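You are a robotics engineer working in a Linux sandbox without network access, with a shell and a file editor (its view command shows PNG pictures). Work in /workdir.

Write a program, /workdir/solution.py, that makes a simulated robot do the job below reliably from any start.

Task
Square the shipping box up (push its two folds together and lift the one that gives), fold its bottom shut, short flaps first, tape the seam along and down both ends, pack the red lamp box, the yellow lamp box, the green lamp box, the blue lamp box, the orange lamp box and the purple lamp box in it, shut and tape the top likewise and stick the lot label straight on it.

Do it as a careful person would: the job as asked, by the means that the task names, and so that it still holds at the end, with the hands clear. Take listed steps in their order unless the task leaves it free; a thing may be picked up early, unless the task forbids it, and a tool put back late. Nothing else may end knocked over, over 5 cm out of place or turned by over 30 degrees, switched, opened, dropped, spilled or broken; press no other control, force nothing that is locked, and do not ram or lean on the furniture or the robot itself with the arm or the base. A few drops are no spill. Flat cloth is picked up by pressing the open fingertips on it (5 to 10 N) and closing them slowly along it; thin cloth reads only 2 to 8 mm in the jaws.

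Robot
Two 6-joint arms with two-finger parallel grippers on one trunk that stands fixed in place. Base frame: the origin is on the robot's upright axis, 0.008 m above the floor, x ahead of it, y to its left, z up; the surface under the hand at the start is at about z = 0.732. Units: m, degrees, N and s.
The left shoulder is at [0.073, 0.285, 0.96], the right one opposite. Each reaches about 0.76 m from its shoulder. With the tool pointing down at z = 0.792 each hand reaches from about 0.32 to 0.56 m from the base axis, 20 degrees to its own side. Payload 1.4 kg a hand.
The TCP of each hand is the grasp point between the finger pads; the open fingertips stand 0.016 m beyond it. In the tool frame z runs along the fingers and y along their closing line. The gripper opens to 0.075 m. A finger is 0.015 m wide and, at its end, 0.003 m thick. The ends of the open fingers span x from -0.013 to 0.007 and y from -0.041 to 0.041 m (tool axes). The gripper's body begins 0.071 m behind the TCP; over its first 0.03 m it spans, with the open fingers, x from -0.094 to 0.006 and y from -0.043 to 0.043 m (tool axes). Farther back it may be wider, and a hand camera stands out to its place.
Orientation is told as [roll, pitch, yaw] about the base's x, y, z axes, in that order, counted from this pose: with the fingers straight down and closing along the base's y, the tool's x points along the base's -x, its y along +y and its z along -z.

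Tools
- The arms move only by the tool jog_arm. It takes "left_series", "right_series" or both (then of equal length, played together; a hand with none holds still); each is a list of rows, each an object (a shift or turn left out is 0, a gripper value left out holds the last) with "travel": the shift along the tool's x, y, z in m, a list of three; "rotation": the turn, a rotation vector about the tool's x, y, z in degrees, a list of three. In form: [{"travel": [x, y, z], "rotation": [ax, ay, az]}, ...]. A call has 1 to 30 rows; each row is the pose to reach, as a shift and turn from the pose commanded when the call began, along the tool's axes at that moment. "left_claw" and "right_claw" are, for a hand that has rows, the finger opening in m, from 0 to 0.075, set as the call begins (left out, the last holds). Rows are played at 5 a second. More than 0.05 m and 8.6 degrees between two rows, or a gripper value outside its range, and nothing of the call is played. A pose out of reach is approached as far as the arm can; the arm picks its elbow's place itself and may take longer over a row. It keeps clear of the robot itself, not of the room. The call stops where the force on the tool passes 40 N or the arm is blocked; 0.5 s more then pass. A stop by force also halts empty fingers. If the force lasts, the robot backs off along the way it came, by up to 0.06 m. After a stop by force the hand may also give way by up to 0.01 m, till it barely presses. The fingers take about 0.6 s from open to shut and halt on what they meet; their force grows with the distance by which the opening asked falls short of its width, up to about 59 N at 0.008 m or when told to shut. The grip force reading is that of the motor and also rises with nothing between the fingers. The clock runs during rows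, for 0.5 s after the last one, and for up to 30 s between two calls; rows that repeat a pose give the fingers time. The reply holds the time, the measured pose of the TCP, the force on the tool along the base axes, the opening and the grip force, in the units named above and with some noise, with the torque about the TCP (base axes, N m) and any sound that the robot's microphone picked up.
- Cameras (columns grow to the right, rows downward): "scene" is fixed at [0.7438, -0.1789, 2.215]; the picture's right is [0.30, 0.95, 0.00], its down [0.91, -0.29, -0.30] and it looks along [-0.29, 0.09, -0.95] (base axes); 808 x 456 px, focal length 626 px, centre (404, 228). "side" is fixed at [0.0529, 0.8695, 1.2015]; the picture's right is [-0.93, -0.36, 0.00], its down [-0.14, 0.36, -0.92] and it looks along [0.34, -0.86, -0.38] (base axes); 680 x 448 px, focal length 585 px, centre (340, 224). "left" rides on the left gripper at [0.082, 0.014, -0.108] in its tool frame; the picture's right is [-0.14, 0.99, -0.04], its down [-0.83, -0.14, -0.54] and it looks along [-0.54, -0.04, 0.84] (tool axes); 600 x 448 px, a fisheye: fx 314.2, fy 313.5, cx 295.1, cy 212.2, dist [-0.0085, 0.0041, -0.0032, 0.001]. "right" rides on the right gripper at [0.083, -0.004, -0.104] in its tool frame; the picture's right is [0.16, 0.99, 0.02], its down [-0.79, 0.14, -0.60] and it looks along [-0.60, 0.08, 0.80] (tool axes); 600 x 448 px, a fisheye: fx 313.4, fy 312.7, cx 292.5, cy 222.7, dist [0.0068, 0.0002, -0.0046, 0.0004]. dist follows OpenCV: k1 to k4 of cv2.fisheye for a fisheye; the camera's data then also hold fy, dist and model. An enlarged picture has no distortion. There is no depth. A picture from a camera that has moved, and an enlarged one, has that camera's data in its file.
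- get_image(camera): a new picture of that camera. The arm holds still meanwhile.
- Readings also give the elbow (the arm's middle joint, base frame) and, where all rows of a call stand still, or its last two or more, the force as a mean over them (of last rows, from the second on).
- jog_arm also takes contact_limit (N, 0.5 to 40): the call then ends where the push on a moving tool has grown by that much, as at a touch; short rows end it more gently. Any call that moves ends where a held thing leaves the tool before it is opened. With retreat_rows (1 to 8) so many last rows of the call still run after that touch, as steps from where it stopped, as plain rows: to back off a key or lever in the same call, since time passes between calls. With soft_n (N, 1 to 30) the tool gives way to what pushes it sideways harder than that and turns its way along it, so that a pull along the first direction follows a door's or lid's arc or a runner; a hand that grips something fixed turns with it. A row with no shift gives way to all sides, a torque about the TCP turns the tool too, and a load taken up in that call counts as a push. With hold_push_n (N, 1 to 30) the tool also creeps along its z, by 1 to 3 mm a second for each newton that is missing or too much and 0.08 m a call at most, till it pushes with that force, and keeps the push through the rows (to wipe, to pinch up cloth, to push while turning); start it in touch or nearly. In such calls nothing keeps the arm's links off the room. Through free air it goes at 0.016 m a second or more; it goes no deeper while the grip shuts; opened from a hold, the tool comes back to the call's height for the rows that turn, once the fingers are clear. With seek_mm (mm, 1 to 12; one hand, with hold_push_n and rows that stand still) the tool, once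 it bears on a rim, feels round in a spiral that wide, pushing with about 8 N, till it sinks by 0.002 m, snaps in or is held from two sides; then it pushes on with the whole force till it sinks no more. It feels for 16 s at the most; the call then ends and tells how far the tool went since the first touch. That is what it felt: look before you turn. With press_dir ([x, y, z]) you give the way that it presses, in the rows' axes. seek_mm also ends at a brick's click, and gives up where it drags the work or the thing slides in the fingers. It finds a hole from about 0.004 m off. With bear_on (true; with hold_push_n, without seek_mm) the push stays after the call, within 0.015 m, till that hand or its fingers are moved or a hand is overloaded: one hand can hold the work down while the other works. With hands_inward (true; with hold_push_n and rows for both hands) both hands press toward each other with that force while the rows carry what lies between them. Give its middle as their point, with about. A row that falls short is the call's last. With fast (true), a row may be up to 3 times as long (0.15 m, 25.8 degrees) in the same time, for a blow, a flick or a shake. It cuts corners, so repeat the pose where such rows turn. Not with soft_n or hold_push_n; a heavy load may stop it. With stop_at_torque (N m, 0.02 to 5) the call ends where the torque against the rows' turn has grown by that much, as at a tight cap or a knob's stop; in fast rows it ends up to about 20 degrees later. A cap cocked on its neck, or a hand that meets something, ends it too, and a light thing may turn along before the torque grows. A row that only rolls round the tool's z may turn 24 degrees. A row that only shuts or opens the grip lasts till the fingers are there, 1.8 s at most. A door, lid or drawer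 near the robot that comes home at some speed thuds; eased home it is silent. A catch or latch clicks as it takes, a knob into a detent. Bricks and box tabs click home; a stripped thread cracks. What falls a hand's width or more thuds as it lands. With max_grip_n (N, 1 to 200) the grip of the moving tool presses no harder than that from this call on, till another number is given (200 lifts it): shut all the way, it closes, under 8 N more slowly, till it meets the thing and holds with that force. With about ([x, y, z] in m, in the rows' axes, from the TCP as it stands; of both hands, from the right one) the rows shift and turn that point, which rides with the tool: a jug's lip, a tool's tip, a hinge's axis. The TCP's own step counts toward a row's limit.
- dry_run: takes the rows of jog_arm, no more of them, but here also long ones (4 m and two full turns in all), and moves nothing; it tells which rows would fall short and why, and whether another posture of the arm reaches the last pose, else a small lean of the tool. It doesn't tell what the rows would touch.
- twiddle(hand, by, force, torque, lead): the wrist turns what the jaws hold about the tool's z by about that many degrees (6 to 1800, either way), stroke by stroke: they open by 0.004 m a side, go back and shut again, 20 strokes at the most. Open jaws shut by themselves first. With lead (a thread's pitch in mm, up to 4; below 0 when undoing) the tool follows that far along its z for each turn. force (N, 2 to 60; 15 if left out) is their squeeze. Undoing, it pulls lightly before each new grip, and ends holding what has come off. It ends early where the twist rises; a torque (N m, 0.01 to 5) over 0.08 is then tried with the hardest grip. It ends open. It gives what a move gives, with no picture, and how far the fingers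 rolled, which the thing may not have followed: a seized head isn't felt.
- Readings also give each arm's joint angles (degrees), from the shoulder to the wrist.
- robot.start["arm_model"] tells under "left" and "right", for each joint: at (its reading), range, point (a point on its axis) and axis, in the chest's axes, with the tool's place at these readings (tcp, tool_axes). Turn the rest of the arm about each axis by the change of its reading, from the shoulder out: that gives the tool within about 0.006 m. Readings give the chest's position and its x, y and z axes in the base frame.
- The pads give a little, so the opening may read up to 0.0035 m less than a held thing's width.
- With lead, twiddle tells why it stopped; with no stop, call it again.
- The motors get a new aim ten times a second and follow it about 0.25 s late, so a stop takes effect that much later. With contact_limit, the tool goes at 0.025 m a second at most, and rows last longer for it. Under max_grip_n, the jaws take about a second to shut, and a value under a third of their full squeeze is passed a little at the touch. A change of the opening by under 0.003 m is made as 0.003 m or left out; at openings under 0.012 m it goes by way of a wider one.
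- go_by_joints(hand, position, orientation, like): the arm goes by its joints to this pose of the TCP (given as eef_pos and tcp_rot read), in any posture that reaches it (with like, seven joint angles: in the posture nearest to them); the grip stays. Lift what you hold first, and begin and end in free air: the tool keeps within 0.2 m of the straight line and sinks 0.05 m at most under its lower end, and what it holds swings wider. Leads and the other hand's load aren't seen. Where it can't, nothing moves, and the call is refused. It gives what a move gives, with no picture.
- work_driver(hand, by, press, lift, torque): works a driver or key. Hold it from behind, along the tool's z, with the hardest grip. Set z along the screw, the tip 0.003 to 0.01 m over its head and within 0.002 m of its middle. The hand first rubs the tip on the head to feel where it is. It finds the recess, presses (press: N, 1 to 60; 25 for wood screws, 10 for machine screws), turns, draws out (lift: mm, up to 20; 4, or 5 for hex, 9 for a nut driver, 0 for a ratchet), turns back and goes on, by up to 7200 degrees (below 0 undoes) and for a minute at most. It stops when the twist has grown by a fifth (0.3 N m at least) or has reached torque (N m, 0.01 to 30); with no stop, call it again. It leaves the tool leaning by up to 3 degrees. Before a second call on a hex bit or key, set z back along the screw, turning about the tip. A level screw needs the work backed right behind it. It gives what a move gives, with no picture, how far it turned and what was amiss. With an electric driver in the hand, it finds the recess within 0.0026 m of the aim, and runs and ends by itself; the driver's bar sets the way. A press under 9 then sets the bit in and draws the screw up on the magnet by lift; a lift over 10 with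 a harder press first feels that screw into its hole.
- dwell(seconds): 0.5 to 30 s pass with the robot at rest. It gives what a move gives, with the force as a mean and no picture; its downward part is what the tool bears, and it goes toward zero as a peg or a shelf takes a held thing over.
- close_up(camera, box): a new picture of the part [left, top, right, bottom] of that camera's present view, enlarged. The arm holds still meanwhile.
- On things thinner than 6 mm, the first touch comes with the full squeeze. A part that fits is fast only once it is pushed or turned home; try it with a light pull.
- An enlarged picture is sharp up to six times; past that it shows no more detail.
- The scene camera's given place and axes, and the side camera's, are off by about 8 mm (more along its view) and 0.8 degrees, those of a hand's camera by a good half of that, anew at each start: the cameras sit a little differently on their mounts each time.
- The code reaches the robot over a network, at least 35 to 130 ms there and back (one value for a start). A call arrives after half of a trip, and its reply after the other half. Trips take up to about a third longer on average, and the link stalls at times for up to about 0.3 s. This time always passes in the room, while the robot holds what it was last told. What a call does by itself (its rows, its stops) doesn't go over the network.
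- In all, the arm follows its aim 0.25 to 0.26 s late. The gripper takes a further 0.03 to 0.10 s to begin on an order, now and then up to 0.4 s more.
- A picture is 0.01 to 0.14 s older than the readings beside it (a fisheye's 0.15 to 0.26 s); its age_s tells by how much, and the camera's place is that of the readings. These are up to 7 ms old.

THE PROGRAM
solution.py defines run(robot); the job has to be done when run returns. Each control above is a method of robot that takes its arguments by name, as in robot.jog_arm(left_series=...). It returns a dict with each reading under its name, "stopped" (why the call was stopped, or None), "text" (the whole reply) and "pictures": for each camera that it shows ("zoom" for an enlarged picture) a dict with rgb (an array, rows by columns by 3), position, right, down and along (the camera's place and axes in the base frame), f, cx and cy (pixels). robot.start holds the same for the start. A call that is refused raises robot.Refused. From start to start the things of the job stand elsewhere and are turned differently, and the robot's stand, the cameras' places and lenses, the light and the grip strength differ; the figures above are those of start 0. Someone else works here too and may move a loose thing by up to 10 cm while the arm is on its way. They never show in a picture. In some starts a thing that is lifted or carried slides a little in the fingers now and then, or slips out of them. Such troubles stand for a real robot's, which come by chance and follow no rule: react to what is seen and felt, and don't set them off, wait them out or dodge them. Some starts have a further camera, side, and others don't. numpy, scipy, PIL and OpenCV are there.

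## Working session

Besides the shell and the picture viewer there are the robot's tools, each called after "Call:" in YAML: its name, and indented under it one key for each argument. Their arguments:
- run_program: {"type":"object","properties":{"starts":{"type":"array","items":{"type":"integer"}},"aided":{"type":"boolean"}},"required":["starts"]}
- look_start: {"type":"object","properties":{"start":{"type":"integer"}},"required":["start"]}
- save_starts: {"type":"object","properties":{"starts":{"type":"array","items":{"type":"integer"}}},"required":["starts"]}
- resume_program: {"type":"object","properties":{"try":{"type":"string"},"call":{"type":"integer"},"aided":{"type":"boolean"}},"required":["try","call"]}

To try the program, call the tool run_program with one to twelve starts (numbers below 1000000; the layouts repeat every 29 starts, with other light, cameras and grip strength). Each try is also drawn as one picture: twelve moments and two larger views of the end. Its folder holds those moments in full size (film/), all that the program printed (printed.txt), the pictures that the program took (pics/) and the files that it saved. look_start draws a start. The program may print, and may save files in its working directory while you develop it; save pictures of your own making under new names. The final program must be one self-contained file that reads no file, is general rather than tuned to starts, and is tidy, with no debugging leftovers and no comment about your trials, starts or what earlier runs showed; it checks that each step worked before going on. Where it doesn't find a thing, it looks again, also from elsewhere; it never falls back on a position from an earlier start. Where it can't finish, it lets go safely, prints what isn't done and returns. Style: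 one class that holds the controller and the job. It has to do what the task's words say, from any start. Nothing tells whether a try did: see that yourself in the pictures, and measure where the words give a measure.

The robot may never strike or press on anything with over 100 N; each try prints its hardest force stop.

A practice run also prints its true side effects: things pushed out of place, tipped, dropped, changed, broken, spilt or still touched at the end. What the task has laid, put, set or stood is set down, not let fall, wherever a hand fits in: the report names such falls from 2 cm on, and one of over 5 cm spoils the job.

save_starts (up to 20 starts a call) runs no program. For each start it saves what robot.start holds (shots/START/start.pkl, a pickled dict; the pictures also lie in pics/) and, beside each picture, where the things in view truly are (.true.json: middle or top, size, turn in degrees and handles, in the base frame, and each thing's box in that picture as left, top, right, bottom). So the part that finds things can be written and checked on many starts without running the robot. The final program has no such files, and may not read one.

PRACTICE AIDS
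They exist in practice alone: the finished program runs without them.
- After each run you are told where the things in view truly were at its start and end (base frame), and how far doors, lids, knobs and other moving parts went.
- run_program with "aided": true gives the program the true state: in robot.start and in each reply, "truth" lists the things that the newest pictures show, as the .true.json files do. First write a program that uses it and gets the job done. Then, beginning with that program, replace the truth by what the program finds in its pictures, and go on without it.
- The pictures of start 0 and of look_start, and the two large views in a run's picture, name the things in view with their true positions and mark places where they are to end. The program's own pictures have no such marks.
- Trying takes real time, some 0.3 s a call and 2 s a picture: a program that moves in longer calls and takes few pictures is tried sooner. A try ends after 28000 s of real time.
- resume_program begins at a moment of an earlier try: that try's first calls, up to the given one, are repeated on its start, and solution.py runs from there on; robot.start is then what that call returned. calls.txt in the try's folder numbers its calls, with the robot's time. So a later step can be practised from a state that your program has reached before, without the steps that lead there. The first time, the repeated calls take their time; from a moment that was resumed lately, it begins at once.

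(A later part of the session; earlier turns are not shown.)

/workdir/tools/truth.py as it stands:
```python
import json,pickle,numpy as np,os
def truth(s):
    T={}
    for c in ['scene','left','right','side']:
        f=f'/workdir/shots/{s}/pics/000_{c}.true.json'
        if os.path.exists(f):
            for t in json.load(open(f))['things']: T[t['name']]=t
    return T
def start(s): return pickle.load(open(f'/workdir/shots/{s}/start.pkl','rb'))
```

```bash
cd /workdir; cat src/20_motion.py; cat tools/off.py | head -120
```

```text
    # ------------------------------------------------------------------ moving

    def call(self, tool, **arguments):
        reply = getattr(self.robot, tool)(**arguments)
        if "left_eef_pos" in reply:
            self.reply = reply
        self.heard += str(reply.get("heard", "")).replace(",", " ").split()
        return reply

    @staticmethod
    def expect(condition, trouble):
        if not condition:
            raise RuntimeError(trouble)

    @staticmethod
    def insist(attempt, trouble, times=3):
        """Repeats an attempt till it gives a result."""
        for _ in range(times):
            result = attempt()
            if result:
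                return result
            P("   AGAIN:", trouble)
        raise RuntimeError(trouble)

    def take_measured_as_commanded(self, hand):
        arm, q = self.arms[hand], self.joints(hand)
        arm.goal, arm.in_step = self.pose(hand), False
        arm.commanded = q + self.bears(hand) * self.give(hand, q, arm.goal)

    def play(self, rows, claws=None, jolts=0, **options):
        """Plays joint commands, as many for one hand as for the other. After so many stops by force, it still goes on."""
        rows = {hand: np.vstack([self.arms[hand].commanded, q]) for hand, q in rows.items()}
        pieces = 1
        for hand, q in rows.items():
            p, R = self.chain(hand, np.linspace(q[:-1], q[1:], 11))[2:]
            shifts = np.linalg.norm(np.diff(p, axis=0), axis=2)
            turns = np.degrees(np.linalg.norm(np.diff(R, axis=0), axis=(2, 3))) / np.sqrt(2)
            pieces = np.maximum(pieces, np.ceil(10 * np.maximum(shifts / 0.045, turns / 8).max(0)))
            self.arms[hand].claw = (claws or {}).get(hand, self.arms[hand].claw)
        rows = {hand: np.vstack([q[0], *(np.linspace(a, b, int(n) + 1)[1:] for a, b, n in zip(q, q[1:], pieces))])
                for hand, q in rows.items()}
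        count = int(pieces.sum())
        for done in range(0, count, 30):
            arguments = {hand + "_claw": float(claw) for hand, claw in (claws or {}).items()}
            lags = {hand: arm.commanded - self.joints(hand) for hand, arm in self.arms.items()}
            for hand, q in rows.items():
                p, R = self.chain(hand, q[done:done + 31])[2:]
                travels = (p - TIP * R[:, :, 2] - p[0]) @ R[0] + TIP * Z
                arguments[hand + "_series"] = [{"travel": travel.tolist(), "rotation": turn.tolist()}
                                               for travel, turn in zip(travels[1:], unspin(R[0].T @ R[1:]))]
                self.arms[hand].commanded = q[done:done + 31][-1]
            reply = self.call("jog_arm", **arguments, **options)
            stopped = reply["stopped"]
            if stopped:
                row = min(int(stopped.split()[3]) if stopped.split()[3].isdigit() else 30, count - done)
                self.recover({hand: q[done + max(0, row - 2)] for hand, q in rows.items()}, lags)
                self.check_loads()
                jolts -= "held thing" not in stopped
                self.expect(jolts >= 0, "a move was cut short: " + stopped)
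                return self.play({hand: q[done + row:] for hand, q in rows.items()}, claws, jolts, **options)
            self.check_loads()
            if "out of reach" in reply["text"]:
                self.call("dwell", seconds=0.8)
                for hand in rows:
                    self.take_measured_as_commanded(hand)
                raise RuntimeError("a pose was out of reach")

    def recover(self, reached, lags):
        """A stop makes both arms aim at where they then are, so that they sag and cease to press. This takes that into account."""
        self.call("dwell", seconds=0.8)
        for hand, arm in sorted(self.arms.items(), key=lambda item: item[0] not in reached):
            wanted, arm.in_step = reached.get(hand, arm.commanded), False
            arm.commanded = wanted - lags[hand]
            if hand not in reached:
                self.play({hand: [wanted]})
            elif not self.bears(hand):
                self.take_measured_as_commanded(hand)

    def bears(self, hand):
        return bool(self.arms[hand].load) and self.opening(hand) > 0.014

    def check_loads(self):
        for hand, arm in self.arms.items():
            if arm.load and arm.load.weight and not self.bears(hand):
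                self.fallen, arm.load = (hand, arm.load.name), None
                raise InterruptedError(f"a thing has slipped out of the {hand} hand")

    def between(self, ways, step, turn, starts=None):
        """Aims at most a step and a turn apart, on straight lines through each hand's aims."""
        last = dict(starts or {hand: self.arms[hand].goal for hand in ways})
        rows = {hand: [] for hand in ways}
        for goals in zip(*ways.values()):
            turns = [unspin(goal.R @ last[hand].R.T) for hand, goal in zip(ways, goals)]
            count = max(max(np.linalg.norm(goal.p - last[hand].p) / step, np.linalg.norm(by) / turn)
                        for hand, goal, by in zip(ways, goals, turns))
            for hand, goal, by in zip(ways, goals, turns):
                start, last[hand] = last[hand], goal
                for share in np.linspace(0, 1, max(1, int(np.ceil(count - 1e-6))) + 1)[1:]:
                    blend = Aim(*(a + share * (b - a) for a, b in zip(start, goal)))
                    rows[hand].append(blend._replace(R=spin(share * by) @ start.R))
        return rows

    def move(self, ways, step=0.015, turn=6, claws=None):
        """Moves one hand or both on straight lines through lists of aims."""
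        rows = self.between(ways, step, turn)
        self.play({hand: [self.command(hand, row) for row in rows[hand]] for hand in ways}, claws, 2)
        for hand, way in ways.items():
            self.arms[hand].goal = way[-1]

    def move_both(self, steps, step=0.01, turn=4):
        self.move({hand: [aims[hand] for aims in steps] for hand in HANDS}, step, turn)

    def grip(self, hand, claw, force=200):
        goal = self.arms[hand].goal
        self.play({hand: [self.command(hand, goal)] * 3}, {hand: claw}, max_grip_n=force)
        self.arms[hand].goal = goal

    def route(self, hand, start, end, margin=0.02):
        """Postures that lead clear of everything from start to end."""
        arm = self.arms[hand]
        ends = np.array([start, end])
        tips, slack = self.pose_at(hand, ends).p, self.clearance(hand, ends) - 0.002
        ahead = min(0.08, 0.8 * self.outreach(hand, ends).min())

        def free(a, b):
            q = np.linspace(a, b, int(np.abs(b - a).max() / 3) + 3)
            away = np.linalg.norm(self.pose_at(hand, q).p[:, None] - tips, axis=2)
            needed = np.minimum(margin, (slack + 0.15 * away).min(1))
            return self.outreach(hand, q).min() >= ahead and (self.clearance(hand, q) >= needed).all()

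        if free(start, end):
            return [end]
        for lift in (0.05, 0.1, 0.16):
            raised = [self.command(hand, shifted(self.pose_at(hand, q), (tips[:, 2].max() + lift - tip[2]) * Z))
                      for q, tip in zip(ends, tips)]
            if free(start, raised[0]) and free(*raised) and free(raised[1], end):
                return [*raised, end]
        for spread in (15, 30, 45):
            vias = start + self.random.random((300, 1)) * (end - start) + self.random.normal(0, spread, (300, 6))
            vias = np.clip(vias, arm.low + 3, arm.high - 3)
            vias = vias[(self.clearance(hand, vias) > margin) & (self.outreach(hand, vias) > 0.09)]
            from_start, to_end = [], []
            for via in sorted(vias, key=lambda q: np.linalg.norm((ends - q) * (1, 1, 1, 1, 1, 0.3), axis=1).sum())[:40]:
                leaves, arrives = free(start, via), free(via, end)
                if leaves and arrives:
                    return [via, end]
                from_start += [via] * int(leaves)
                to_end += [via] * int(arrives)
            for first, second in itertools.product(from_start[:5], to_end[:5]):
                if free(first, second):
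                    return [first, second, end]
        if margin > 0.005:
            return self.route(hand, start, end, margin / 2)
        raise RuntimeError(f"the {hand} arm finds no clear way")

    def outreach(self, hand, q):
        """How far the wrist lies ahead of the arm's upright axis. Near that axis, a pose doesn't tell the posture."""
        points, axes = self.chain(hand, q)[:2]
        return ((points[..., 4, :] - self.arms[hand].base) * np.cross(axes[..., 1, :], Z)).sum(-1)

    def travel(self, hand, goal, claw=None):
        """Takes a hand through free air to an aim."""
        arm = self.arms[hand]
        if not arm.in_step:
            self.fall_in_step(hand)
        arm.claw = arm.claw if claw is None else claw
        end = self.command(hand, goal)
        sag = self.give(hand, end, goal)
        way = self.route(hand, self.joints(hand), end - sag)
        way = [np.clip(q + self.give(hand, q, goal), arm.low, arm.high) for q in way[:-1]] + [end]
        self.play({hand: way}, None if claw is None else {hand: claw})
        arm.goal = goal
        if not arm.in_step:
            self.fall_in_step(hand)

    def fall_in_step(self, hand):
        """Rows count from the pose last commanded: after a stop, this makes that pose known again."""
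        arm = self.arms[hand]
        q = np.clip(arm.commanded, arm.low, arm.high)
        p, R = self.chain(hand, q)[2:]
        try:
            reply = self.call("go_by_joints", hand=hand, position=(p - TIP * R[:, 2]).tolist(),
                              orientation=Rotation.from_matrix(R @ DOWN).as_euler("xyz", degrees=True).tolist(),
                              like=np.insert(q, 2, 0).tolist())
        except self.robot.Refused:
            return
        arm.commanded, arm.in_step = q, not reply["stopped"]

    def stand_back(self, hand, points=None):
        """Folds an arm away to where it hides the least of the table, or of these points, from the scene camera."""
        if points is None:
            points = self.patch(vec(0.5, 0, self.table), 0.22, 0.55, 0.055).reshape(-1, 3)
        eye = self.camera_pose("scene")[0]
        rays = unit(np.asarray(points) - eye)
        q = np.array([(SIDE[hand] * swing, lift, bend, nod, 90, 0) for swing in range(-30, 121, 15)
                      for lift, bend, nod in ((-25, 110, 75), (-40, 112, 72), (-55, 108, 78))], float)
        q = q[self.clearance(hand, q) > 0.025]
        balls = self.balls(hand, q)
        misses = np.linalg.norm(np.cross(balls[:, :, None, :3] - eye, rays), axis=-1) - balls[:, :, 3:]
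        hidden = (misses.min(1) < 0.02).mean(1)
        far = np.abs(q - self.joints(hand)).max(1)
        near = self.pose_at(hand, q).p[:, 1] * SIDE[hand] < 0.25
        self.travel(hand, self.pose_at(hand, q[np.argmin(hidden + 0.05 * near + far / 5000)]))

"""offline access: from off import *; b,views=replay(run[,key])"""
import sys,os,glob,types; sys.path[:0]=['/workdir/tools']; import build,dev
os.makedirs('/tmp/dry',exist_ok=True); os.chdir('/tmp/dry')
_src=build.source()+open('/workdir/tools/harness.py').read(); open('/tmp/sol.py','w').write(_src); exec(compile(_src,'/tmp/sol.py','exec'))
def replay(run,key='end'):
    d,n,st=dev.getstate(run,key); b=Dev(SimpleNamespace(start={}),pickle.loads(zlib.decompress(st)))
    if not hasattr(b,"card"): b.card=dict.fromkeys(b.lenses,b.colours["card"])
    V=_unpack(pickle.load(open(d+'/log.pkl','rb'))['views'])
    F=sorted([f for f in glob.glob(d+'/pics/*.png') if '/000_' not in f],key=lambda f:int(f.split('/')[-1].split('_')[0]))[-len(V):]
    for v,f in zip(V,F):
        v.watched=getattr(v,'watched',v.camera); v.rgb=cv2.imread(f)[...,::-1].copy()
        if not hasattr(v,'postures'): c=Dev(SimpleNamespace(start={}),pickle.loads(zlib.decompress(dev.getstate(run,v.n)[2]))); v.postures=[(h,c.joints(h),.075) for h in HANDS]
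    return b,V
def draw(b,v,solids,im=None,col=(0,0,255)):
    im=v.rgb[...,::-1].copy() if im is None else im; _,w,n=b.outline(v,solids,3)
    for p in b.project(v,w@np.vstack(solids)): cv2.circle(im,tuple(np.round(p).astype(int).tolist()),1,col,-1)
    return im
def mont(ims,cols,size=None):
    size=size or ims[0].shape[1::-1]; ims=[cv2.resize(i if i.ndim==3 else cv2.cvtColor(np.uint8(127+127*i),cv2.COLOR_GRAY2BGR),size,interpolation=cv2.INTER_AREA) for i in ims]; ims+=[ims[0]*0]*(-len(ims)%cols)
    cv2.imwrite('/workdir/view/a.png',np.vstack([np.hstack(ims[i:i+cols]) for i in range(0,len(ims),cols)]))
import truth as T
def shot(n):
    """a packer on a saved start whose looks give the start pictures"""
    import dry2
    b=Dev(dry2.Fake(T.start(n))); b.truth=T.truth(n); b.table=min(t['foot_top_z'][0] for t in b.truth.values() if 'foot_top_z' in t)
    return b
def calibrated(run):
    b,V=replay(run); f=f'/tmp/cal_{run}.pkl'
    if not os.path.exists(f): b.flat,m=b.adjust(V[3:],b.flat); pickle.dump(b.state(),open(f,'wb'))
    b=Dev(SimpleNamespace(start={}),pickle.loads(zlib.decompress(pickle.load(open(f,'rb'))))); return b,V
def scene(n):
    """a surveyed packer for a saved start, on the kinematic stand-in"""
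    b=shot(n); v=b.look('scene'); b.learn_card_colour(v); f=f'/workdir/shots/{n}/scene.pkl'; t=b.truth
    if not os.path.exists(f):
        i=t['shipping box inside']; pl={'carton':vec(*(vec(*i['top'])+.049*mix(i['yaw']+90,X,Y))[:2],i['yaw'])}; A=[];B=[]
        def pair(p,q,z): 
            if p is not None and np.linalg.norm(p[:2]-q[:2])<.045: A.append(b.project(v,vec(*p[:2],z))); B.append(vec(*q[:2],z))
        pair(b.spot_carton(v,pl['carton'],.06),pl['carton'],b.table+.01)
        l=t['lot label']; pl['label']=vec(*l['centre'][:2],l['yaw'],.075); pair(b.spot_label(v,pl['label'],.06),pl['label'],b.table+.075)
        for k in HUES:
            l=t.get(k+' lamp box') or T.truth((n+29)%58).get(k+' lamp box') if n<11 or n>28 else t.get(k+' lamp box')
            if l: pl[k]=vec(*l['centre'][:2],l['yaw'],*l['size'][1:]); pair(b.spot_lamp(k,v,pl[k],.05),pl[k],b.table+pl[k][4])
        def r(x): b.camera_errors['scene']=x*(.008,.008,.015,.6,.6,.6); return np.r_[(b.project(v,np.array(B))-A).ravel(),x]
        r(least_squares(r,np.zeros(6),loss='soft_l1').x)
        g=b.spot_gun(v,vec(.46,.33,0),.28)
        if n==12: g=replay('076_start12')[0].places['gun']
        if n==23: c,V=calibrated('075_start23'); g=c.spot_gun(V[1],vec(.46,.33,0),.28)
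        if g is None: sh=lambda p:b.gun_faces(*b.lying_gun(p)); g=b.search(v,b.hue_likeness(v,'blue'),sh,vec(.46,.33,0),.28,np.arange(-90,90,3))[0]
        pl['gun']=g; pickle.dump((b.camera_errors['scene'],pl),open(f,'wb'))
    b.camera_errors['scene'],pl=pickle.load(open(f,'rb'))
    for k,p in pl.items(): b.note(k,p)
    b.map_table([v]); b.top_view=b.sample(v.rgb,b.project(v,b.patch(vec(.5,0,b.table),.4,.75,.0038)))[::-1,::-1,::-1].copy()
    for h in HANDS: b.stand_back(h)
    return b
def plot(b,blocks,col=(0,0,255),im=None):
    im=b.top_view if im is None else im
    for k in blocks: c=corners(k); cv2.polylines(im,[cv2.convexHull(np.int32(np.c_[.75-c[:,1],.9-c[:,0]]/.0038))],True,col)
    return im
def label(im,t): cv2.putText(im,str(t),(3,im.shape[0]-5),0,.42,(255,255,255)); return im
def pretend(b):
    """stand-in that finds things where it believes them to be, and logs the worst room and gap of all moves"""
    b.locate=lambda name,hand,*a,**k:b.places[name]; b.things_moved=lambda:False; b.expect=b.follow_box=b.peek=b.mark=lambda *a,**k:None; b.seat=lambda *a:np.zeros(6); b.roller_miss=lambda:ZERO; b.aligned_strokes=lambda:b.tape_strokes(b.arms['left'].load.hold); b.unroll=lambda w:b.work(w,.006) or 5; b.look=lambda *a:None; b.log=[]; mv=b.move; fo=b.fold; b.short=b.peek; b.fold=lambda *a:fo(*a) or True; ro=b.roll_on_wall; b.roll_on_wall=lambda *a:ro(*a) or True
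    def move(ways,*a,**k):
        rows=b.between(ways,.02,8); mv(ways,*a,**k); f=[f for f in traceback.extract_stack() if f.filename=='/tmp/sol.py' and f.name not in('move_both','work','fold','unroll','roll_on_wall')][-1]; who=(__import__('re').findall(r'strokes(\.\w+)',f.line)+[f.name])[0]
        Q={h:np.array([b.posture(h,g)[0] for g in rows[h]]) for h in ways}
        for h in ways:
            room=min(b.room(h,g) for g in rows[h]); B=b.balls(h,Q[h])[:,2:]
            gaps={n:min(block_gap(B,x).min() for x in bl) for n,bl in b.obstacles.items() if n not in('carton','box','table')}
            gaps['clutter']=b.gap(B,list(b.obstacles)).min(); o=OTHER[h]; C=[b.command(h,g) for g in rows[h]]
            gaps['arm']=min(ball_gap(b.balls(h,q,None,False),b.balls(o,b.command(o,rows[o][i]) if o in ways else b.arms[o].commanded,None,False)) for i,q in enumerate(C))-.02
            gaps['load']=min(ball_gap(b.balls(h,q),b.balls(o,Q[o][i] if o in ways else b.posture(o,b.arms[o].goal)[0])) for i,q in enumerate(Q[h]))
            gaps['table']=block_gap(B,b.obstacles['table'][0]).min()+.012
            n=min(gaps,key=gaps.get); b.log.append((who,h,room,n,gaps[n]))
    b.move=move; b.opening=lambda h:getattr(b,'W',0.021); return b
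def issues(b,skip=()):
    o={}
    for who,h,room,n,g in b.log:
        if room<0: k=f'{who}/{h[0]}/room'; o[k]=min(o.get(k,0),round(room))
        if g<.004 and (who,n) not in skip: k=f'{who}/{h[0]}/{n}'; o[k]=min(o.get(k,9),round(g*1000))
    return ' '.join(f'{k}:{v}' for k,v in o.items())
def squared(n,fresh=False):
    """a stand-in packer after the squaring"""
    import dry2
    f=f'/workdir/shots/{n}/squared.pkl'; b=pretend(scene(n))
    if fresh or not os.path.exists(f):
        b.crack_open=lambda p:1; b.spot_carton=lambda v,g,r:g; b.home=b.places['gun']; b.shift_gun(b.parking_place()); b.square_up(); pickle.dump((b.places,b.home),open(f,'wb'))
    pl,b.home=pickle.load(open(f,'rb'))
    for k,p in pl.items(): b.note(k,p)
    b.log=[]; return b
unpack=_unpack
import warnings; warnings.simplefilter('ignore')
def state(run,k):
    S=pickle.load(open(f'/workdir/runs/{run}/log.pkl','rb'))['states']; k=S[k] if isinstance(k,str) else max(i for i in S if isinstance(i,int) and i<=k)
    return Dev(SimpleNamespace(start={}),pickle.loads(zlib.decompress(S[k])))
def gaps(b,h,q,claw=None):
    B=b.balls(h,q,claw)[...,2:,:]; g={n:round(1000*min(block_gap(B,x).min() for x in bl)) for n,bl in b.obstacles.items()}; g['clutter']=round(1000*b.gap(B,list(b.obstacles)).min())
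    return {k:v for k,v in g.items() if v<25}
```

```bash
cd /workdir; cat src/70_turn.py; cat dev/d62.py; cat tools/dev.py; cat tools/go.py; cat /tmp/c45.py; cat /tmp/c42.py
```

```text
    # ------------------------------------------------------------------ turning the box over and sliding it

    def end_aims(self, place, across, up, squeeze=0, out=0, down=0):
        """Aims with the shut fingertips against the two end walls, at a point across the box and up from the table."""
        u, a, toward = mix(place[2], X, Y), mix(place[2], Y, -X), mix((place[2] - 90) / 2, X, Y)
        point, ahead = vec(*place[:2], self.table + up) + across * a, mix(75, np.cross(Z, toward), -Z)
        return {hand: aim(point - side * (LENGTH / 2 + 0.007 + out) * u,
                          frame(mix(48, side * toward, ahead), -toward) @ spin(-25 * side * Z), side * squeeze * u - down * Z)
                for hand, side in SIDE.items()}

    def clasp_box(self, across, up, squeeze):
        place = self.approach("box", lambda place: self.end_aims(place, across, up + 0.02, out=0.03))
        self.move_both([self.end_aims(place, across, up, out=out) for out in (0.012, 0)])
        self.move_both([self.end_aims(place, across, up, share * squeeze) for share in (0.3, 0.6, 1)])
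        apart = np.linalg.norm(self.pose("left").p - self.pose("right").p)
        P("   apart", apart)
        self.expect(abs(apart - LENGTH - 0.012) < 0.015, "the hands get no hold of the box")
        return place

    def leave_box(self, place, across, up):
        self.move_both([self.end_aims(place, across, up, squeeze) for squeeze in (7, 4, 0)]
                       + [self.end_aims(place, across, up, out=0.015), self.end_aims(place, across, up + 0.02, out=0.035)])
        self.note("box", place)
        for hand in HANDS:
            self.stand_back(hand)
        self.locate("box", "left")

    def slide_box(self, end):
        way = np.linspace(self.clasp_box(0, 0.085, 7), end, 4)
        self.move_both([self.end_aims(place, 0, 0.085, 7, down=0.7) for place in way], 0.008, 3)
        self.leave_box(end, 0, 0.085)

    def turn_over(self):
        """Lifts the box below its middle, so that it swings over between the fingertips, and rolls it onto its bottom."""
        across, up = 0.03, ON_FLAPS / 2
        place = self.clasp_box(-across, up, 12)
        self.move_both([self.end_aims(place, *point, 12) for point in ((-0.015, 0.12), (0, 0.14), (0, 0.165))], 0.006)
        self.peek("lifted")
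        edge, radius = -WIDTH / 2 - BOARD, np.hypot(WIDTH / 2 + BOARD + across, up)
        arc = [vec(edge, 0) + radius * mix(angle, X, Y)[:2] for angle in (80, 70, 60, 50)]
        self.move_both([self.end_aims(place, arc[0][0], 0.165, 12)])
        self.peek("back")
        self.move_both([self.end_aims(place, *point, 12) for point in (*arc, (across, up))], 0.006)
        self.peek("set")
        self.rim, self.flaps = ON_BOTTOM, (0, 0, 0, 0)
        self.leave_box(place, across, up)

def main(s):
    s.stand_back('left'); s.follow_box(); s.short('0')
    for by in (.03,.02):
        s.draw_box(by); s.short(); P((1000*(s.pose('right').p-s.on_box(s.bar(80,17)).p)).round(), max(s.taping_ease(s.places['box'],h) for h in s.gun_holds(True)))
"""dev.py script [runprefix call|tag]: builds solution.py = src + harness + dev/script.py"""
import sys,glob,pickle,base64,os; sys.path[:0]=['/workdir/tools']; import build
def text(script,state=None):
    return build.source()+open('/workdir/tools/harness.py').read()+f'STATE={state and base64.b64encode(state)!r}\n'+(open('/workdir/tools/logs.py').read() if os.path.exists('/workdir/tools/logs.py') else '')+open(f'/workdir/dev/{script}.py').read()
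def getstate(run,key):
    d=glob.glob(f'/workdir/runs/{run}')+glob.glob(f'/workdir/runs/{run}*'); S=pickle.load(open(d[0]+'/log.pkl','rb'))['states']; n=int(key) if str(key).isdigit() else S[key]
    return d[0],n,S[n]
if __name__=='__main__':
    st=None
    if len(sys.argv)>2: d,n,st=getstate(*sys.argv[2:4]); print(d,n)
    open('/workdir/solution.py','w').write(text(sys.argv[1],st))
"""go.py UNTIL [run key]: dev build that does the job's steps up to UNTIL"""
import sys; import dev
st=None
if len(sys.argv)>2: d,n,st=dev.getstate(*sys.argv[2:4]); print(d,n)
open('/workdir/solution.py','w').write(dev.text('d4',st)+f'\nUNTIL={sys.argv[1]}\n')
import sys,glob; sys.path.insert(0,'/workdir/tools')
from off import *
for run in '122_start129 122_start139 123_start146 124_start178 124_start179 124_start180'.split():
    b=state(run,'s5'); b.arms['left'].claw=0
    right=Flap(vec(0.112, 0, -BOARD), X, Y, 25, 32); o=[]
    for slope in (50,60,70,80):
        for skew in (10,30):
          for across in (0,-.03):
            g=b.on_box(aim(vec(.114,across,0)+.025*mix(slope,X,-Z)+.012*X,b.slant(right,slope,skew)))
            g2=shifted(g,.04*Z); q=b.posture('left',g)[0]
            o.append(f"{slope}/{skew}:{b.room('left',g):.0f},{b.room('left',g2):.0f},{1000*ball_gap(b.balls('left',q),b.balls('right',b.arms['right'].commanded)):.0f}")
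    print(run,*o)
import sys; sys.path.insert(0,'/workdir/tools')
from off import *
def rep(b,place):
    print(' place',place)
    for t in (True,False):
        for h in b.gun_holds(t):
            g=b.grasp('gun',place,h); print('   ',t,round(np.degrees(np.arccos(-h.R[2,2]))),round(b.gun_ease(place,h),2),'room',round(b.room('left',g)),round(b.room('left',b.grasp('gun',place,h,.08))),{k:v for k,v in gaps(b,'left',b.posture('left',g)[0],.05).items() if k not in('gun','table')})
b=state('124_start173',400); rep(b,b.places['gun']); b=state('124_start173',404); print(b.places['gun'], b.arms['left'].goal.R[2,2], b.places['label'])
b=state('124_start126',449); rep(b,b.places['gun'])
b=state('124_start126',500); rep(b,b.places['gun'])
```

```bash
cd /workdir; cat src/10_kin.py; cat tools/harness.py | head -90; cat tools/sum.sh
```

```text
    # ------------------------------------------------------------------ the arms' geometry

    def read_arm(self, hand):
        """Link lengths and joint ranges from the robot's own model of an arm."""
        model = self.robot.start["arm_model"][hand]
        chest = np.array(self.robot.start["chest position"])
        points, axes = np.array(model["point"])[JOINTS] + chest, unit(np.array(model["axis"])[JOINTS])
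        tool = np.array(model["tool_axes"]).T
        wrist = points[5] + axes[5] * ((points[4] - points[5]) @ axes[5])
        links = np.diff([*points[1:4], wrist], axis=0)
        low, high = np.array(model["range"], float)[JOINTS].T
        low[2] = BENT_ELBOW
        return SimpleNamespace(
            base=vec(*points[0, :2], points[1, 2]), shoulder=np.linalg.norm((points[1] - points[0])[:2]),
            links=np.linalg.norm(np.cross(links, axes[1]), axis=1),
            wrist=tool.T @ (wrist - chest - model["tcp"]) - TIP * Z, low=low + 1.5, high=high - 1.5,
            sign=np.sign([axes[0, 2], 1, 1, 1, axes[4] @ np.cross(axes[1], links[2]), axes[5] @ tool[:, 2]]),
            zero=np.zeros(6), offsets=np.zeros(6), shift=ZERO, claw=OPEN, load=None)

    def chain(self, hand, q):
        """Joint points, joint axes, tip and tool axes at the joint angles q (one posture or many)."""
        arm = self.arms[hand]
        g = np.moveaxis(arm.zero + arm.sign * q, -1, 0)[..., None]
        out, across = mix(g[0], X, Y), mix(g[0], Y, -X)
        points = [arm.base + 0 * out, arm.base + arm.shoulder * out]
        for length, pitch in zip(arm.links, np.cumsum(g[1:4], axis=0)):
            along = mix(pitch, out, -Z)
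            points.append(points[-1] + length * along)
        fifth = np.cross(across, along)
        z = mix(g[4], along, np.cross(fifth, along))
        x = mix(g[5], fifth, np.cross(z, fifth))
        R = np.stack([x, np.cross(z, x), z], -1)
        axes = np.stack([Z + 0 * out, across, across, across, fifth, z], -2) * arm.sign[:, None]
        return np.stack(points + points[-1:], -2), axes, points[-1] - R @ arm.wrist, R

    def joints_for(self, hand, p, R):
        """The joint angles at which a pose is read, and the room left to the joints' ends."""
        arm = self.arms[hand]
        wrist = p + R @ arm.wrist - arm.base
        azimuth = heading(wrist)
        out, across, z = mix(azimuth, X, Y), mix(azimuth, Y, -X), R[:, 2]
        along = unit(z - across * (z @ across))
        fifth = np.cross(across, along)
        upper, fore, last = arm.links
        reach = wrist - last * along - arm.shoulder * out
        span = np.linalg.norm(reach)
        rise = heading((reach @ out, reach[2]))
        first, second = (np.degrees(np.arccos(np.clip((a * a + span * span - b * b) / (2 * a * span), -1, 1)))
                         for a, b in ((upper, fore), (fore, upper)))
        pitches = np.diff([0, -rise - first, second - rise, heading((along @ out, -along[2]))])
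        g = vec(azimuth, *pitches, angle_about(along, z, fifth), angle_about(fifth, R[:, 0], z))
        middle = (arm.low + arm.high) / 2
        q = middle + wrap(arm.sign * (g - arm.zero) - middle)
        return q, min((q - arm.low).min(), (arm.high - q).min()) + 500 * min(0, upper + fore - span)

    def errors(self, hand, q):
        """How far the joints truly stand from their readings: by their zero errors and by sagging."""
        arm = self.arms[hand]
        pitches = np.cumsum((arm.zero + arm.sign * q)[..., 1:4], -1)
        return arm.offsets + np.cos(np.radians(pitches)) @ SAG

    def posture(self, hand, pose):
        """Like joints_for, for a pose that the hand is truly to take."""
        arm = self.arms[hand]
        q, room = self.joints_for(hand, pose[0] - arm.shift, pose[1])
        beyond = room - min((q - arm.low).min(), (arm.high - q).min())
        q = q - self.errors(hand, q)
        return q, min((q - arm.low).min(), (arm.high - q).min()) + beyond

    def pose_at(self, hand, q):
        """Where the hand truly is when its joints read q."""
        arm = self.arms[hand]
        p, R = self.chain(hand, q + self.errors(hand, q))[2:]
        return aim(p + arm.shift, R)

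    def read_pose(self, hand):
        R = Rotation.from_euler("xyz", self.reply[hand + "_tcp_rot"], degrees=True).as_matrix() @ DOWN
        return self.reply[hand + "_eef_pos"] + TIP * R[:, 2], R

    def joints(self, hand):
        return self.joints_for(hand, *self.read_pose(hand))[0]

    def pose(self, hand):
        return self.pose_at(hand, self.joints(hand))

    def opening(self, hand):
        return self.reply[hand + "_gripper_width"]

    def give(self, hand, q, goal):
        """How far the soft joints give under the aim's force and the hand's load."""
        points, axes, p, R = self.chain(hand, q + self.arms[hand].offsets)
        moments = np.cross(p - points, goal.force) + goal.moment
        load = self.arms[hand].load
        if load:
            moments += np.cross(p + R @ load.centre - points, load.weight * Z)
        return np.degrees((axes * moments).sum(1) / STIFFNESS)

    def command(self, hand, goal):
        """The joint command for an aim. Out of reach, the tool leans to keep its working point in place."""
        arm = self.arms[hand]
        q, _ = self.posture(hand, goal)
        give = self.give(hand, q, goal)
        low, high = np.maximum(arm.low, arm.low - give), np.minimum(arm.high, arm.high - give)
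        if (q < low).any() or (q > high).any():
            def miss(trial):
                p, R = self.pose_at(hand, trial)[:2]
                point = arm.load.point if arm.load else ZERO
                return np.r_[1000 * (p - goal.p + (R - goal.R) @ point), 0.25 * unspin(R @ goal.R.T)]
            q = least_squares(miss, np.clip(q, low + 0.1, high - 0.1), bounds=(low, high), max_nfev=25).x
        return np.clip(q + self.give(hand, q, goal), arm.low, arm.high)

    def room(self, hand, goal):
        """The degrees left to the joints' ends at an aim."""
        arm = self.arms[hand]
        q, room = self.posture(hand, goal)
        q = q + self.give(hand, q, goal)
        return min(room, (q - arm.low).min(), (arm.high - q).min())

    def leaned(self, hand, goal, axis, angles):
        """The aim with the tool turned about an axis by the first of these angles that leaves the joints room."""
        best, most = goal, -np.inf
        for angle in angles:
            trial = goal._replace(R=spin(angle * axis) @ goal.R)
            room = self.room(hand, trial)
            if room > most:
                best, most = trial, room
            if room > 9:
                break
        return best

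    def balls(self, hand, q, claw=None, loaded=True):
        """Balls that fill an arm, its hand and what that holds (one posture or many)."""
        arm = self.arms[hand]
        half = (arm.claw if claw is None else claw) / 2
        parts = [rod((-0.044, 0, -0.186), (-0.044, 0, -0.116), 0.031), [(0.088, 0, -0.129, 0.022)],
                 rod((-0.02, 0, -0.141), (0.07, 0, -0.131), 0.008)]
        parts += [rod((x, -0.033, -0.096), (x, 0.033, -0.096), 0.011) for x in (-0.004, -0.044, -0.084)]
        for side in (-1, 1):
            outline = vec((0.003, half + 0.02, -0.082), (0.003, half + 0.0015, -0.002),
                          (-0.006, half + 0.0015, -0.002), (-0.048, half + 0.008, -0.053),
                          (-0.092, half + 0.012, -0.075), (0.003, half + 0.02, -0.082)) * (1, side, 1)
            parts += [rod(start, end, 0.0025)[1:] for start, end in zip(outline, outline[1:])]
        parts = np.vstack(parts + ([arm.load.balls] if arm.load and loaded else []))
        points, axes, p, R = self.chain(hand, q + arm.offsets)
        shoulder, elbow, forearm, wrist = (points[..., i, :] for i in range(1, 5))
        crook = elbow + 0.074 * mix(43, unit(forearm - elbow), np.cross(unit(forearm - elbow), axes[..., 1, :]))
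        motor = wrist + 0.068 * np.cross(unit(wrist - forearm), axes[..., 1, :])
        links = np.concatenate([[shoulder - 0.05 * Z], np.linspace(shoulder, elbow, 7), np.linspace(crook, forearm, 7),
                                np.linspace(wrist, motor, 3)])
        centres = np.concatenate([np.moveaxis(links, 0, -2), p[..., None, :] + parts[:, :3] @ np.swapaxes(R, -1, -2)], -2)
        radii = np.r_[[0.045] * 8, 0.064, [0.039] * 6, [0.028] * 3, parts[:, 3]]
        return np.concatenate([centres + arm.shift, np.broadcast_to(radii, centres.shape[:-1])[..., None]], -1)

    @staticmethod
    def on_map(field, points):
        cells = np.clip(np.round((points[..., :2] - MAP_CORNER) / MAP_CELL).astype(int), 0, np.array(field.shape) - 1)
        return field[cells[..., 0], cells[..., 1]]

    def gap(self, balls, ignore=()):
        """How far sets of balls keep from the obstacles."""
        gaps = [block_gap(balls, block) for name, blocks in self.obstacles.items() if name not in ignore
                for block in blocks]
        for field, height in self.clutter:
            above = np.maximum(balls[..., 2] - self.table - height, 0)
            gaps.append((np.hypot(self.on_map(field, balls), above) - balls[..., 3]).min(-1))
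        return np.min(gaps, 0)

    def clearance(self, hand, q, ignore=(), claw=None, touch=()):
        """How far postures keep from the obstacles, from the arm itself and from the space that the other arm needs.

        The fingers and what they hold may touch the obstacles named in touch.
        """
        balls = self.balls(hand, q, claw)
        apart = np.linalg.norm(balls[..., :8, None, :3] - balls[..., None, 18::2, :3], axis=-1)
        gaps = [self.gap(balls[..., 2:, :], (*ignore, *touch)),
                (apart - balls[..., :8, 3:] - balls[..., None, 18::2, 3]).min((-1, -2))]
        body = balls[..., balls.reshape(-1, *balls.shape[-2:])[0, :, 3] > 0.005, :]
        gaps += [block_gap(body, block) for name in touch for block in self.obstacles[name]]
        if "arm" not in ignore:
            gaps.append(ball_gap(balls, self.balls(OTHER[hand], self.arms[OTHER[hand]].commanded)) - 0.02)
        return np.min(gaps, 0)

    def ease(self, hand, aims, ignore=(), claw=None, touch=("table",)):
        """How well a hand can take these aims: 1 with room to spare, below 0 where it can't."""
        room = min(self.room(hand, goal) for goal in aims)
        if room < -15:
            return room / 5
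        gap = self.clearance(hand, np.array([self.posture(hand, goal)[0] for goal in aims]), ignore, claw, touch).min()
        return min(1, room / 8) / 2 + min(1, gap / 0.015) / 2 + min(0, room / 8, gap / 0.008)

    def ease_of_both(self, steps, ignore):
        return min(self.ease(hand, [aims[hand] for aims in steps], ("arm", *ignore), 0) for hand in HANDS)


# ======================================================================= dev harness
import pickle, base64, zlib, traceback, time
np.set_printoptions(precision=4, suppress=True, linewidth=190)
_out = open('out.txt', 'w')
def P(*a): print(*a, file=_out, flush=True)
def _pack(o):
    if isinstance(o, Aim): return ('__Aim', tuple(o))
    if isinstance(o, Block): return ('__Block', tuple(o))
    if isinstance(o, SimpleNamespace): return ('__NS', _pack(vars(o)))
    if isinstance(o, dict): return {k: _pack(v) for k, v in o.items()}
    if isinstance(o, (list, tuple)): return type(o)(_pack(v) for v in o)
    return o
def _unpack(o):
    if isinstance(o, tuple) and len(o) == 2 and isinstance(o[0], str) and o[0].startswith('__'):
        return Aim(*o[1]) if o[0] == '__Aim' else Block(*o[1]) if o[0] == '__Block' else SimpleNamespace(**_unpack(o[1]))
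    if isinstance(o, dict): return {k: _unpack(v) for k, v in o.items()}
    if isinstance(o, (list, tuple)): return type(o)(_unpack(v) for v in o)
    return o
class Halt(BaseException): pass
class Dev(BoxPacker):
    def __init__(s, robot, state=None):
        s.views = []; s.states = {}; s.truth = {t['name']: t for t in robot.start.get('truth', [])}; s.fresh = {}; s.n = 0
        if state: s.__dict__.update(_unpack(state)); s.robot = robot
        else: BoxPacker.__init__(s, robot)
        for k in HUES:
            if k in s.places and len(s.places[k]) == 5: s.places[k] = np.r_[s.places[k], 0]
        for l in s.lenses.values():
            if 'shape' in l: l['rgb'] = np.zeros(l['shape'], np.uint8)
    def state(s):
        d = {k: v for k, v in vars(s).items() if k not in ('robot', 'views', 'states') and not callable(v)}
        d['reply'] = {k: v for k, v in s.reply.items() if k not in ('pictures', 'truth')}
        d['lenses'] = {c: dict({k: v for k, v in l.items() if k != 'rgb'}, shape=l['rgb'].shape) for c, l in s.lenses.items()}
        return zlib.compress(pickle.dumps(_pack(d)))
    def note(s, k, p): return BoxPacker.note(s, k, np.r_[p, 0] if k in HUES and len(p) == 5 else p)
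    def mark(s, tag=''):
        s.states[s.n] = s.state()
        if tag: P(f'\n== [{s.n}] t={s.reply.get("clock")} {tag}'); s.states[tag] = s.n
    def call(s, tool, **k):
        s.n += 1
        try: r = BoxPacker.call(s, tool, **k)
        except s.robot.Refused as e: P(f'[{s.n}] REFUSED', tool, str(e)[:150]); raise
        if 'truth' in r: s.fresh = {t['name']: t for t in r['truth']}; s.truth.update(s.fresh)
        for l in r['text'].split('\n'):
            if any(w in l for w in ('stopped', 'out of reach', 'leant')) or ('heard' in l and l.strip('heard: rip,')): P(f'[{s.n}] !!', l[:170])
        return r
    def look(s, *a, **k):
        v = BoxPacker.look(s, *a, **k); v.n = s.n
        s.views.append(_pack(SimpleNamespace(**{k: x for k, x in vars(v).items() if k != 'rgb'}, truth=s.fresh))); s.mark()
        return v
    def command(s, hand, goal):
        q = BoxPacker.command(s, hand, goal); r = s.room(hand, goal)
        if r < getattr(s, 'worst', (0,))[0]: s.worst = (round(r, 1), hand, s.posture(hand, goal)[0].round())
        return q
    def move(s, *a, **k):
        s.worst = (0,); BoxPacker.move(s, *a, **k); s.mark()
        if s.worst[0] < -2: P(f'[{s.n}] reach', *s.worst)
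    def travel(s, *a, **k):
        s.worst = (0,); BoxPacker.travel(s, *a, **k); s.mark()
        if s.worst[0] < -2: P(f'[{s.n}] reach (travel)', *s.worst)
    def unroll(s, ways):
        n = len(s.heard); r = BoxPacker.unroll(s, ways); p = s.pose('left')
        x = (p.p + p.R @ s.arms['left'].load.point - s.on_box(aim(ZERO, DOWN)).p) @ spin(s.places['box'][2] * Z)
        print(' %d%s' % (round(x[2] * 1000), ''.join(h[0].upper() for h in s.heard[n:])), end='', file=_out); return r
    def short(s, tag=''):
        t = s.fresh; b = t.get('shipping box', {})
        P(f'  [{s.n}] {tag} T:', b.get('centre'), b.get('yaw'), b.get('tilt'), 'in', t.get('shipping box inside', {}).get('top'), 'th', [v['now'] for k, v in t.items() if 'wall' in k][:2],
          ' '.join(k[13] + k.split()[3][0] + '=' + str(int(v['now'])) for k, v in sorted(t.items()) if 'flap' in k))
    def peek(s, tag='', at=None, size=0.16, camera='side'):
        at = vec(0.44, 0.03, 0.85) if at is None else at
        s.look(camera if camera in s.lenses else 'scene', corners(Block(at, np.eye(3), np.full(3, size)))); s.short(tag)
    def dump(s): pickle.dump(dict(views=s.views, states=s.states), open('log.pkl', 'wb'))
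def run(robot):
    s = Dev(robot, STATE and pickle.loads(zlib.decompress(base64.b64decode(STATE))))
    try: main(s)
    except BaseException: P('ABORT', traceback.format_exc()[-900:])
    s.mark('end'); s.dump()
def _peek_ends(s):
    if not PEEK_ENDS: return
    for h in HANDS:
        pts = np.array([s.on_box(aim(vec(-SIDE[h] * .114, a, z), DOWN)).p for a in (-.05, .05) for z in (-.09, 0)])
        for q in s.viewpoints(h, pts - .035 * Z, 1, .22, -.8 * SIDE[h] * mix(s.places['box'][2], X, Y)):
            s.travel(h, s.pose_at(h, q), OPEN); s.look(h, pts); P('ENDPIC', s.n)
        s.stand_back(h)
Dev.peek_ends = _peek_ends; PEEK_ENDS = False
#!/bin/bash
# sum.sh [run prefix]: one line per start: last step done and the reason for the abort
cd /workdir; p=${1:-$(ls runs | tail -1 | cut -c1-3)}
for r in runs/$p*; do echo "${r#runs/} $(grep '^== ' $r/out.txt | tail -2 | tr '\n' ' ') stops:$(grep -c '!!.*\(stopped\|out of reach\)' $r/out.txt) $(grep -o ', in [a-z_]*$' $r/out.txt | cut -c6- | tr '\n' '>') $(grep '^[A-Za-z]*Error' $r/out.txt | cut -c1-150)"; done
```

```bash
cd /workdir; cat /tmp/c43.py; for r in 124_start179 124_start178 124_start180 122_start129; do echo $r; sed -n '/ s4$/,/ s6$/p' runs/$r/out.txt | grep 'T:\|ease' | cut -c1-110 | head -12; done
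```

```text
import sys,glob; sys.path.insert(0,'/workdir/tools')
from off import *
D={'s4':[],'s15':[]}
for d in sorted(glob.glob('/workdir/runs/12[0234]_*')):
    run=d.split('/')[-1]
    for a,z in (('s4','s5'),('s15','s16')):
        try: b0,b1=state(run,a),state(run,z)
        except KeyError: continue
        p=b1.places['box']; u=vec(*mix(p[2],X,Y)[:2],0,0)
        e=[max(b1.taping_ease(p+s*u,h) for h in b1.gun_holds(True)) for s in (-.03,-.015,0,.015,.03)]
        D[a].append(np.r_[p-b0.places['box']])
        if e[2]<.35: print(run,a,b0.places['box'].round(3),p.round(3),np.round(e,1),'inland',round(b1.on_map(b1.inland,p),3))
for k,v in D.items(): v=np.array(v); print(k,len(v),v.mean(0),v.std(0),v.min(0),v.max(0))
124_start179
  [137] (0, 56, 0, 0) T: [0.371, 0.029, 0.881] -70.0 90 in [0.443, 0.055, 0.931] th [89.3, 90.7] bb=0 fb=0 lb=
  [143] (0, 56, 0, 56) T: [0.374, 0.028, 0.881] -69.0 90 in [0.446, 0.055, 0.931] th [88.0, 92.0] bb=0 fb=0 lb
  [148] (0, 90, 0, 90) T: [0.38, 0.021, 0.881] -69.0 90 in [0.452, 0.048, 0.931] th [87.4, 92.6] bb=0 fb=0 lb=
  [151] (0, 90, 40, 90) T: [0.381, 0.021, 0.881] -69.0 90 in [0.453, 0.048, 0.931] th [87.4, 92.6] bb=44 fb=-1
  [154] (0, 90, 90, 90) T: [0.384, 0.005, 0.881] -63.0 90 in [0.453, 0.04, 0.931] th [88.0, 92.0] bb=90 fb=-1 
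  [161] (90, 90, 90, 90) T: [0.386, 0.006, 0.881] -63.0 90 in [0.454, 0.04, 0.931] th [88.0, 92.0] bb=90 fb=90
   taping ease -16.986961923010693 -0.9781476007338056
   gun ease 1.0
124_start178
  [162] (0, 56, 0, 0) T: [0.356, 0.038, 0.877] -76.0 90 in [0.431, 0.057, 0.927] th [87.4, 92.6] bb=0 fb=0 ft=
  [168] (0, 56, 0, 56) T: [0.358, 0.036, 0.877] -75.0 90 in [0.433, 0.055, 0.927] th [88.6, 91.4] bb=0 fb=0 lb
  [173] (0, 90, 0, 90) T: [0.369, 0.007, 0.877] -73.0 90 in [0.443, 0.029, 0.927] th [87.4, 92.6] bb=0 fb=0 lb
  [178] (0, 90, 0, 90) T: [0.37, -0.006, 0.877] -74.0 90 in [0.444, 0.015, 0.927] th [87.4, 92.6] bb=0 fb=0 lb
  [181] (0, 90, 40, 90) T: [0.372, -0.006, 0.877] -74.0 90 in [0.446, 0.015, 0.927] th [87.4, 92.6] bb=44 fb=-
  [184] (0, 90, 90, 90) T: [0.365, -0.018, 0.877] -70.0 90 in [0.437, 0.008, 0.927] th [87.6, 92.4] bb=74 fb=-
  [191] (90, 90, 90, 90) T: [0.366, -0.018, 0.877] -70.0 90 in [0.438, 0.008, 0.927] th [87.7, 92.3] bb=90 fb=
   taping ease -15.304381894479395 -0.9781476007338056
   gun ease 1.0
124_start180
  [135] (0, 56, 0, 0) T: [0.381, 0.03, 0.866] -71.0 90 in [0.454, 0.055, 0.915] th [88.2, 91.8] bb=1 fb=0 ft=1
  [141] (0, 56, 0, 56) T: [0.384, 0.029, 0.866] -71.0 90 in [0.457, 0.054, 0.915] th [88.3, 91.7] bb=1 fb=0 lb
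  [146] (0, 90, 0, 90) T: [0.388, 0.015, 0.866] -71.0 90 in [0.461, 0.041, 0.915] th [87.4, 92.6] bb=0 fb=0 lb
  [149] (0, 90, 40, 90) T: [0.388, 0.015, 0.866] -71.0 90 in [0.461, 0.041, 0.915] th [87.4, 92.6] bb=41 fb=-4
  [152] (0, 90, 90, 90) T: [0.377, 0.005, 0.866] -68.0 90 in [0.449, 0.033, 0.915] th [87.4, 92.6] bb=70 fb=-1
  [159] (90, 90, 90, 90) T: [0.378, 0.006, 0.866] -68.0 90 in [0.449, 0.035, 0.915] th [87.5, 92.5] bb=90 fb=9
   taping ease -0.5062240992468983 -0.9781476007338056
   gun ease -1.9195531427494223
122_start129
  [148] (0, 56, 0, 0) T: [0.35, 0.047, 0.863] -64.0 90 in [0.419, 0.081, 0.912] th [89.3, 90.7] bb=0 fb=0 lb=0
  [154] (0, 56, 0, 56) T: [0.352, 0.045, 0.863] -63.0 90 in [0.421, 0.08, 0.912] th [89.1, 90.9] bb=0 fb=0 lb=
  [159] (0, 90, 0, 90) T: [0.363, 0.023, 0.863] -62.0 90 in [0.431, 0.059, 0.912] th [87.4, 92.6] bb=0 fb=-1 l
  [162] (0, 90, 40, 90) T: [0.364, 0.024, 0.863] -62.0 90 in [0.432, 0.06, 0.912] th [87.4, 92.6] bb=44 fb=-6 
  [165] (0, 90, 90, 90) T: [0.366, 0.004, 0.863] -59.0 90 in [0.432, 0.043, 0.912] th [90.1, 89.9] bb=90 fb=-1
  [172] (90, 90, 90, 90) T: [0.367, 0.004, 0.863] -59.0 90 in [0.433, 0.044, 0.912] th [90.1, 89.9] bb=90 fb=9
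   taping ease -19.198328565954984 -0.9781476007338056
```

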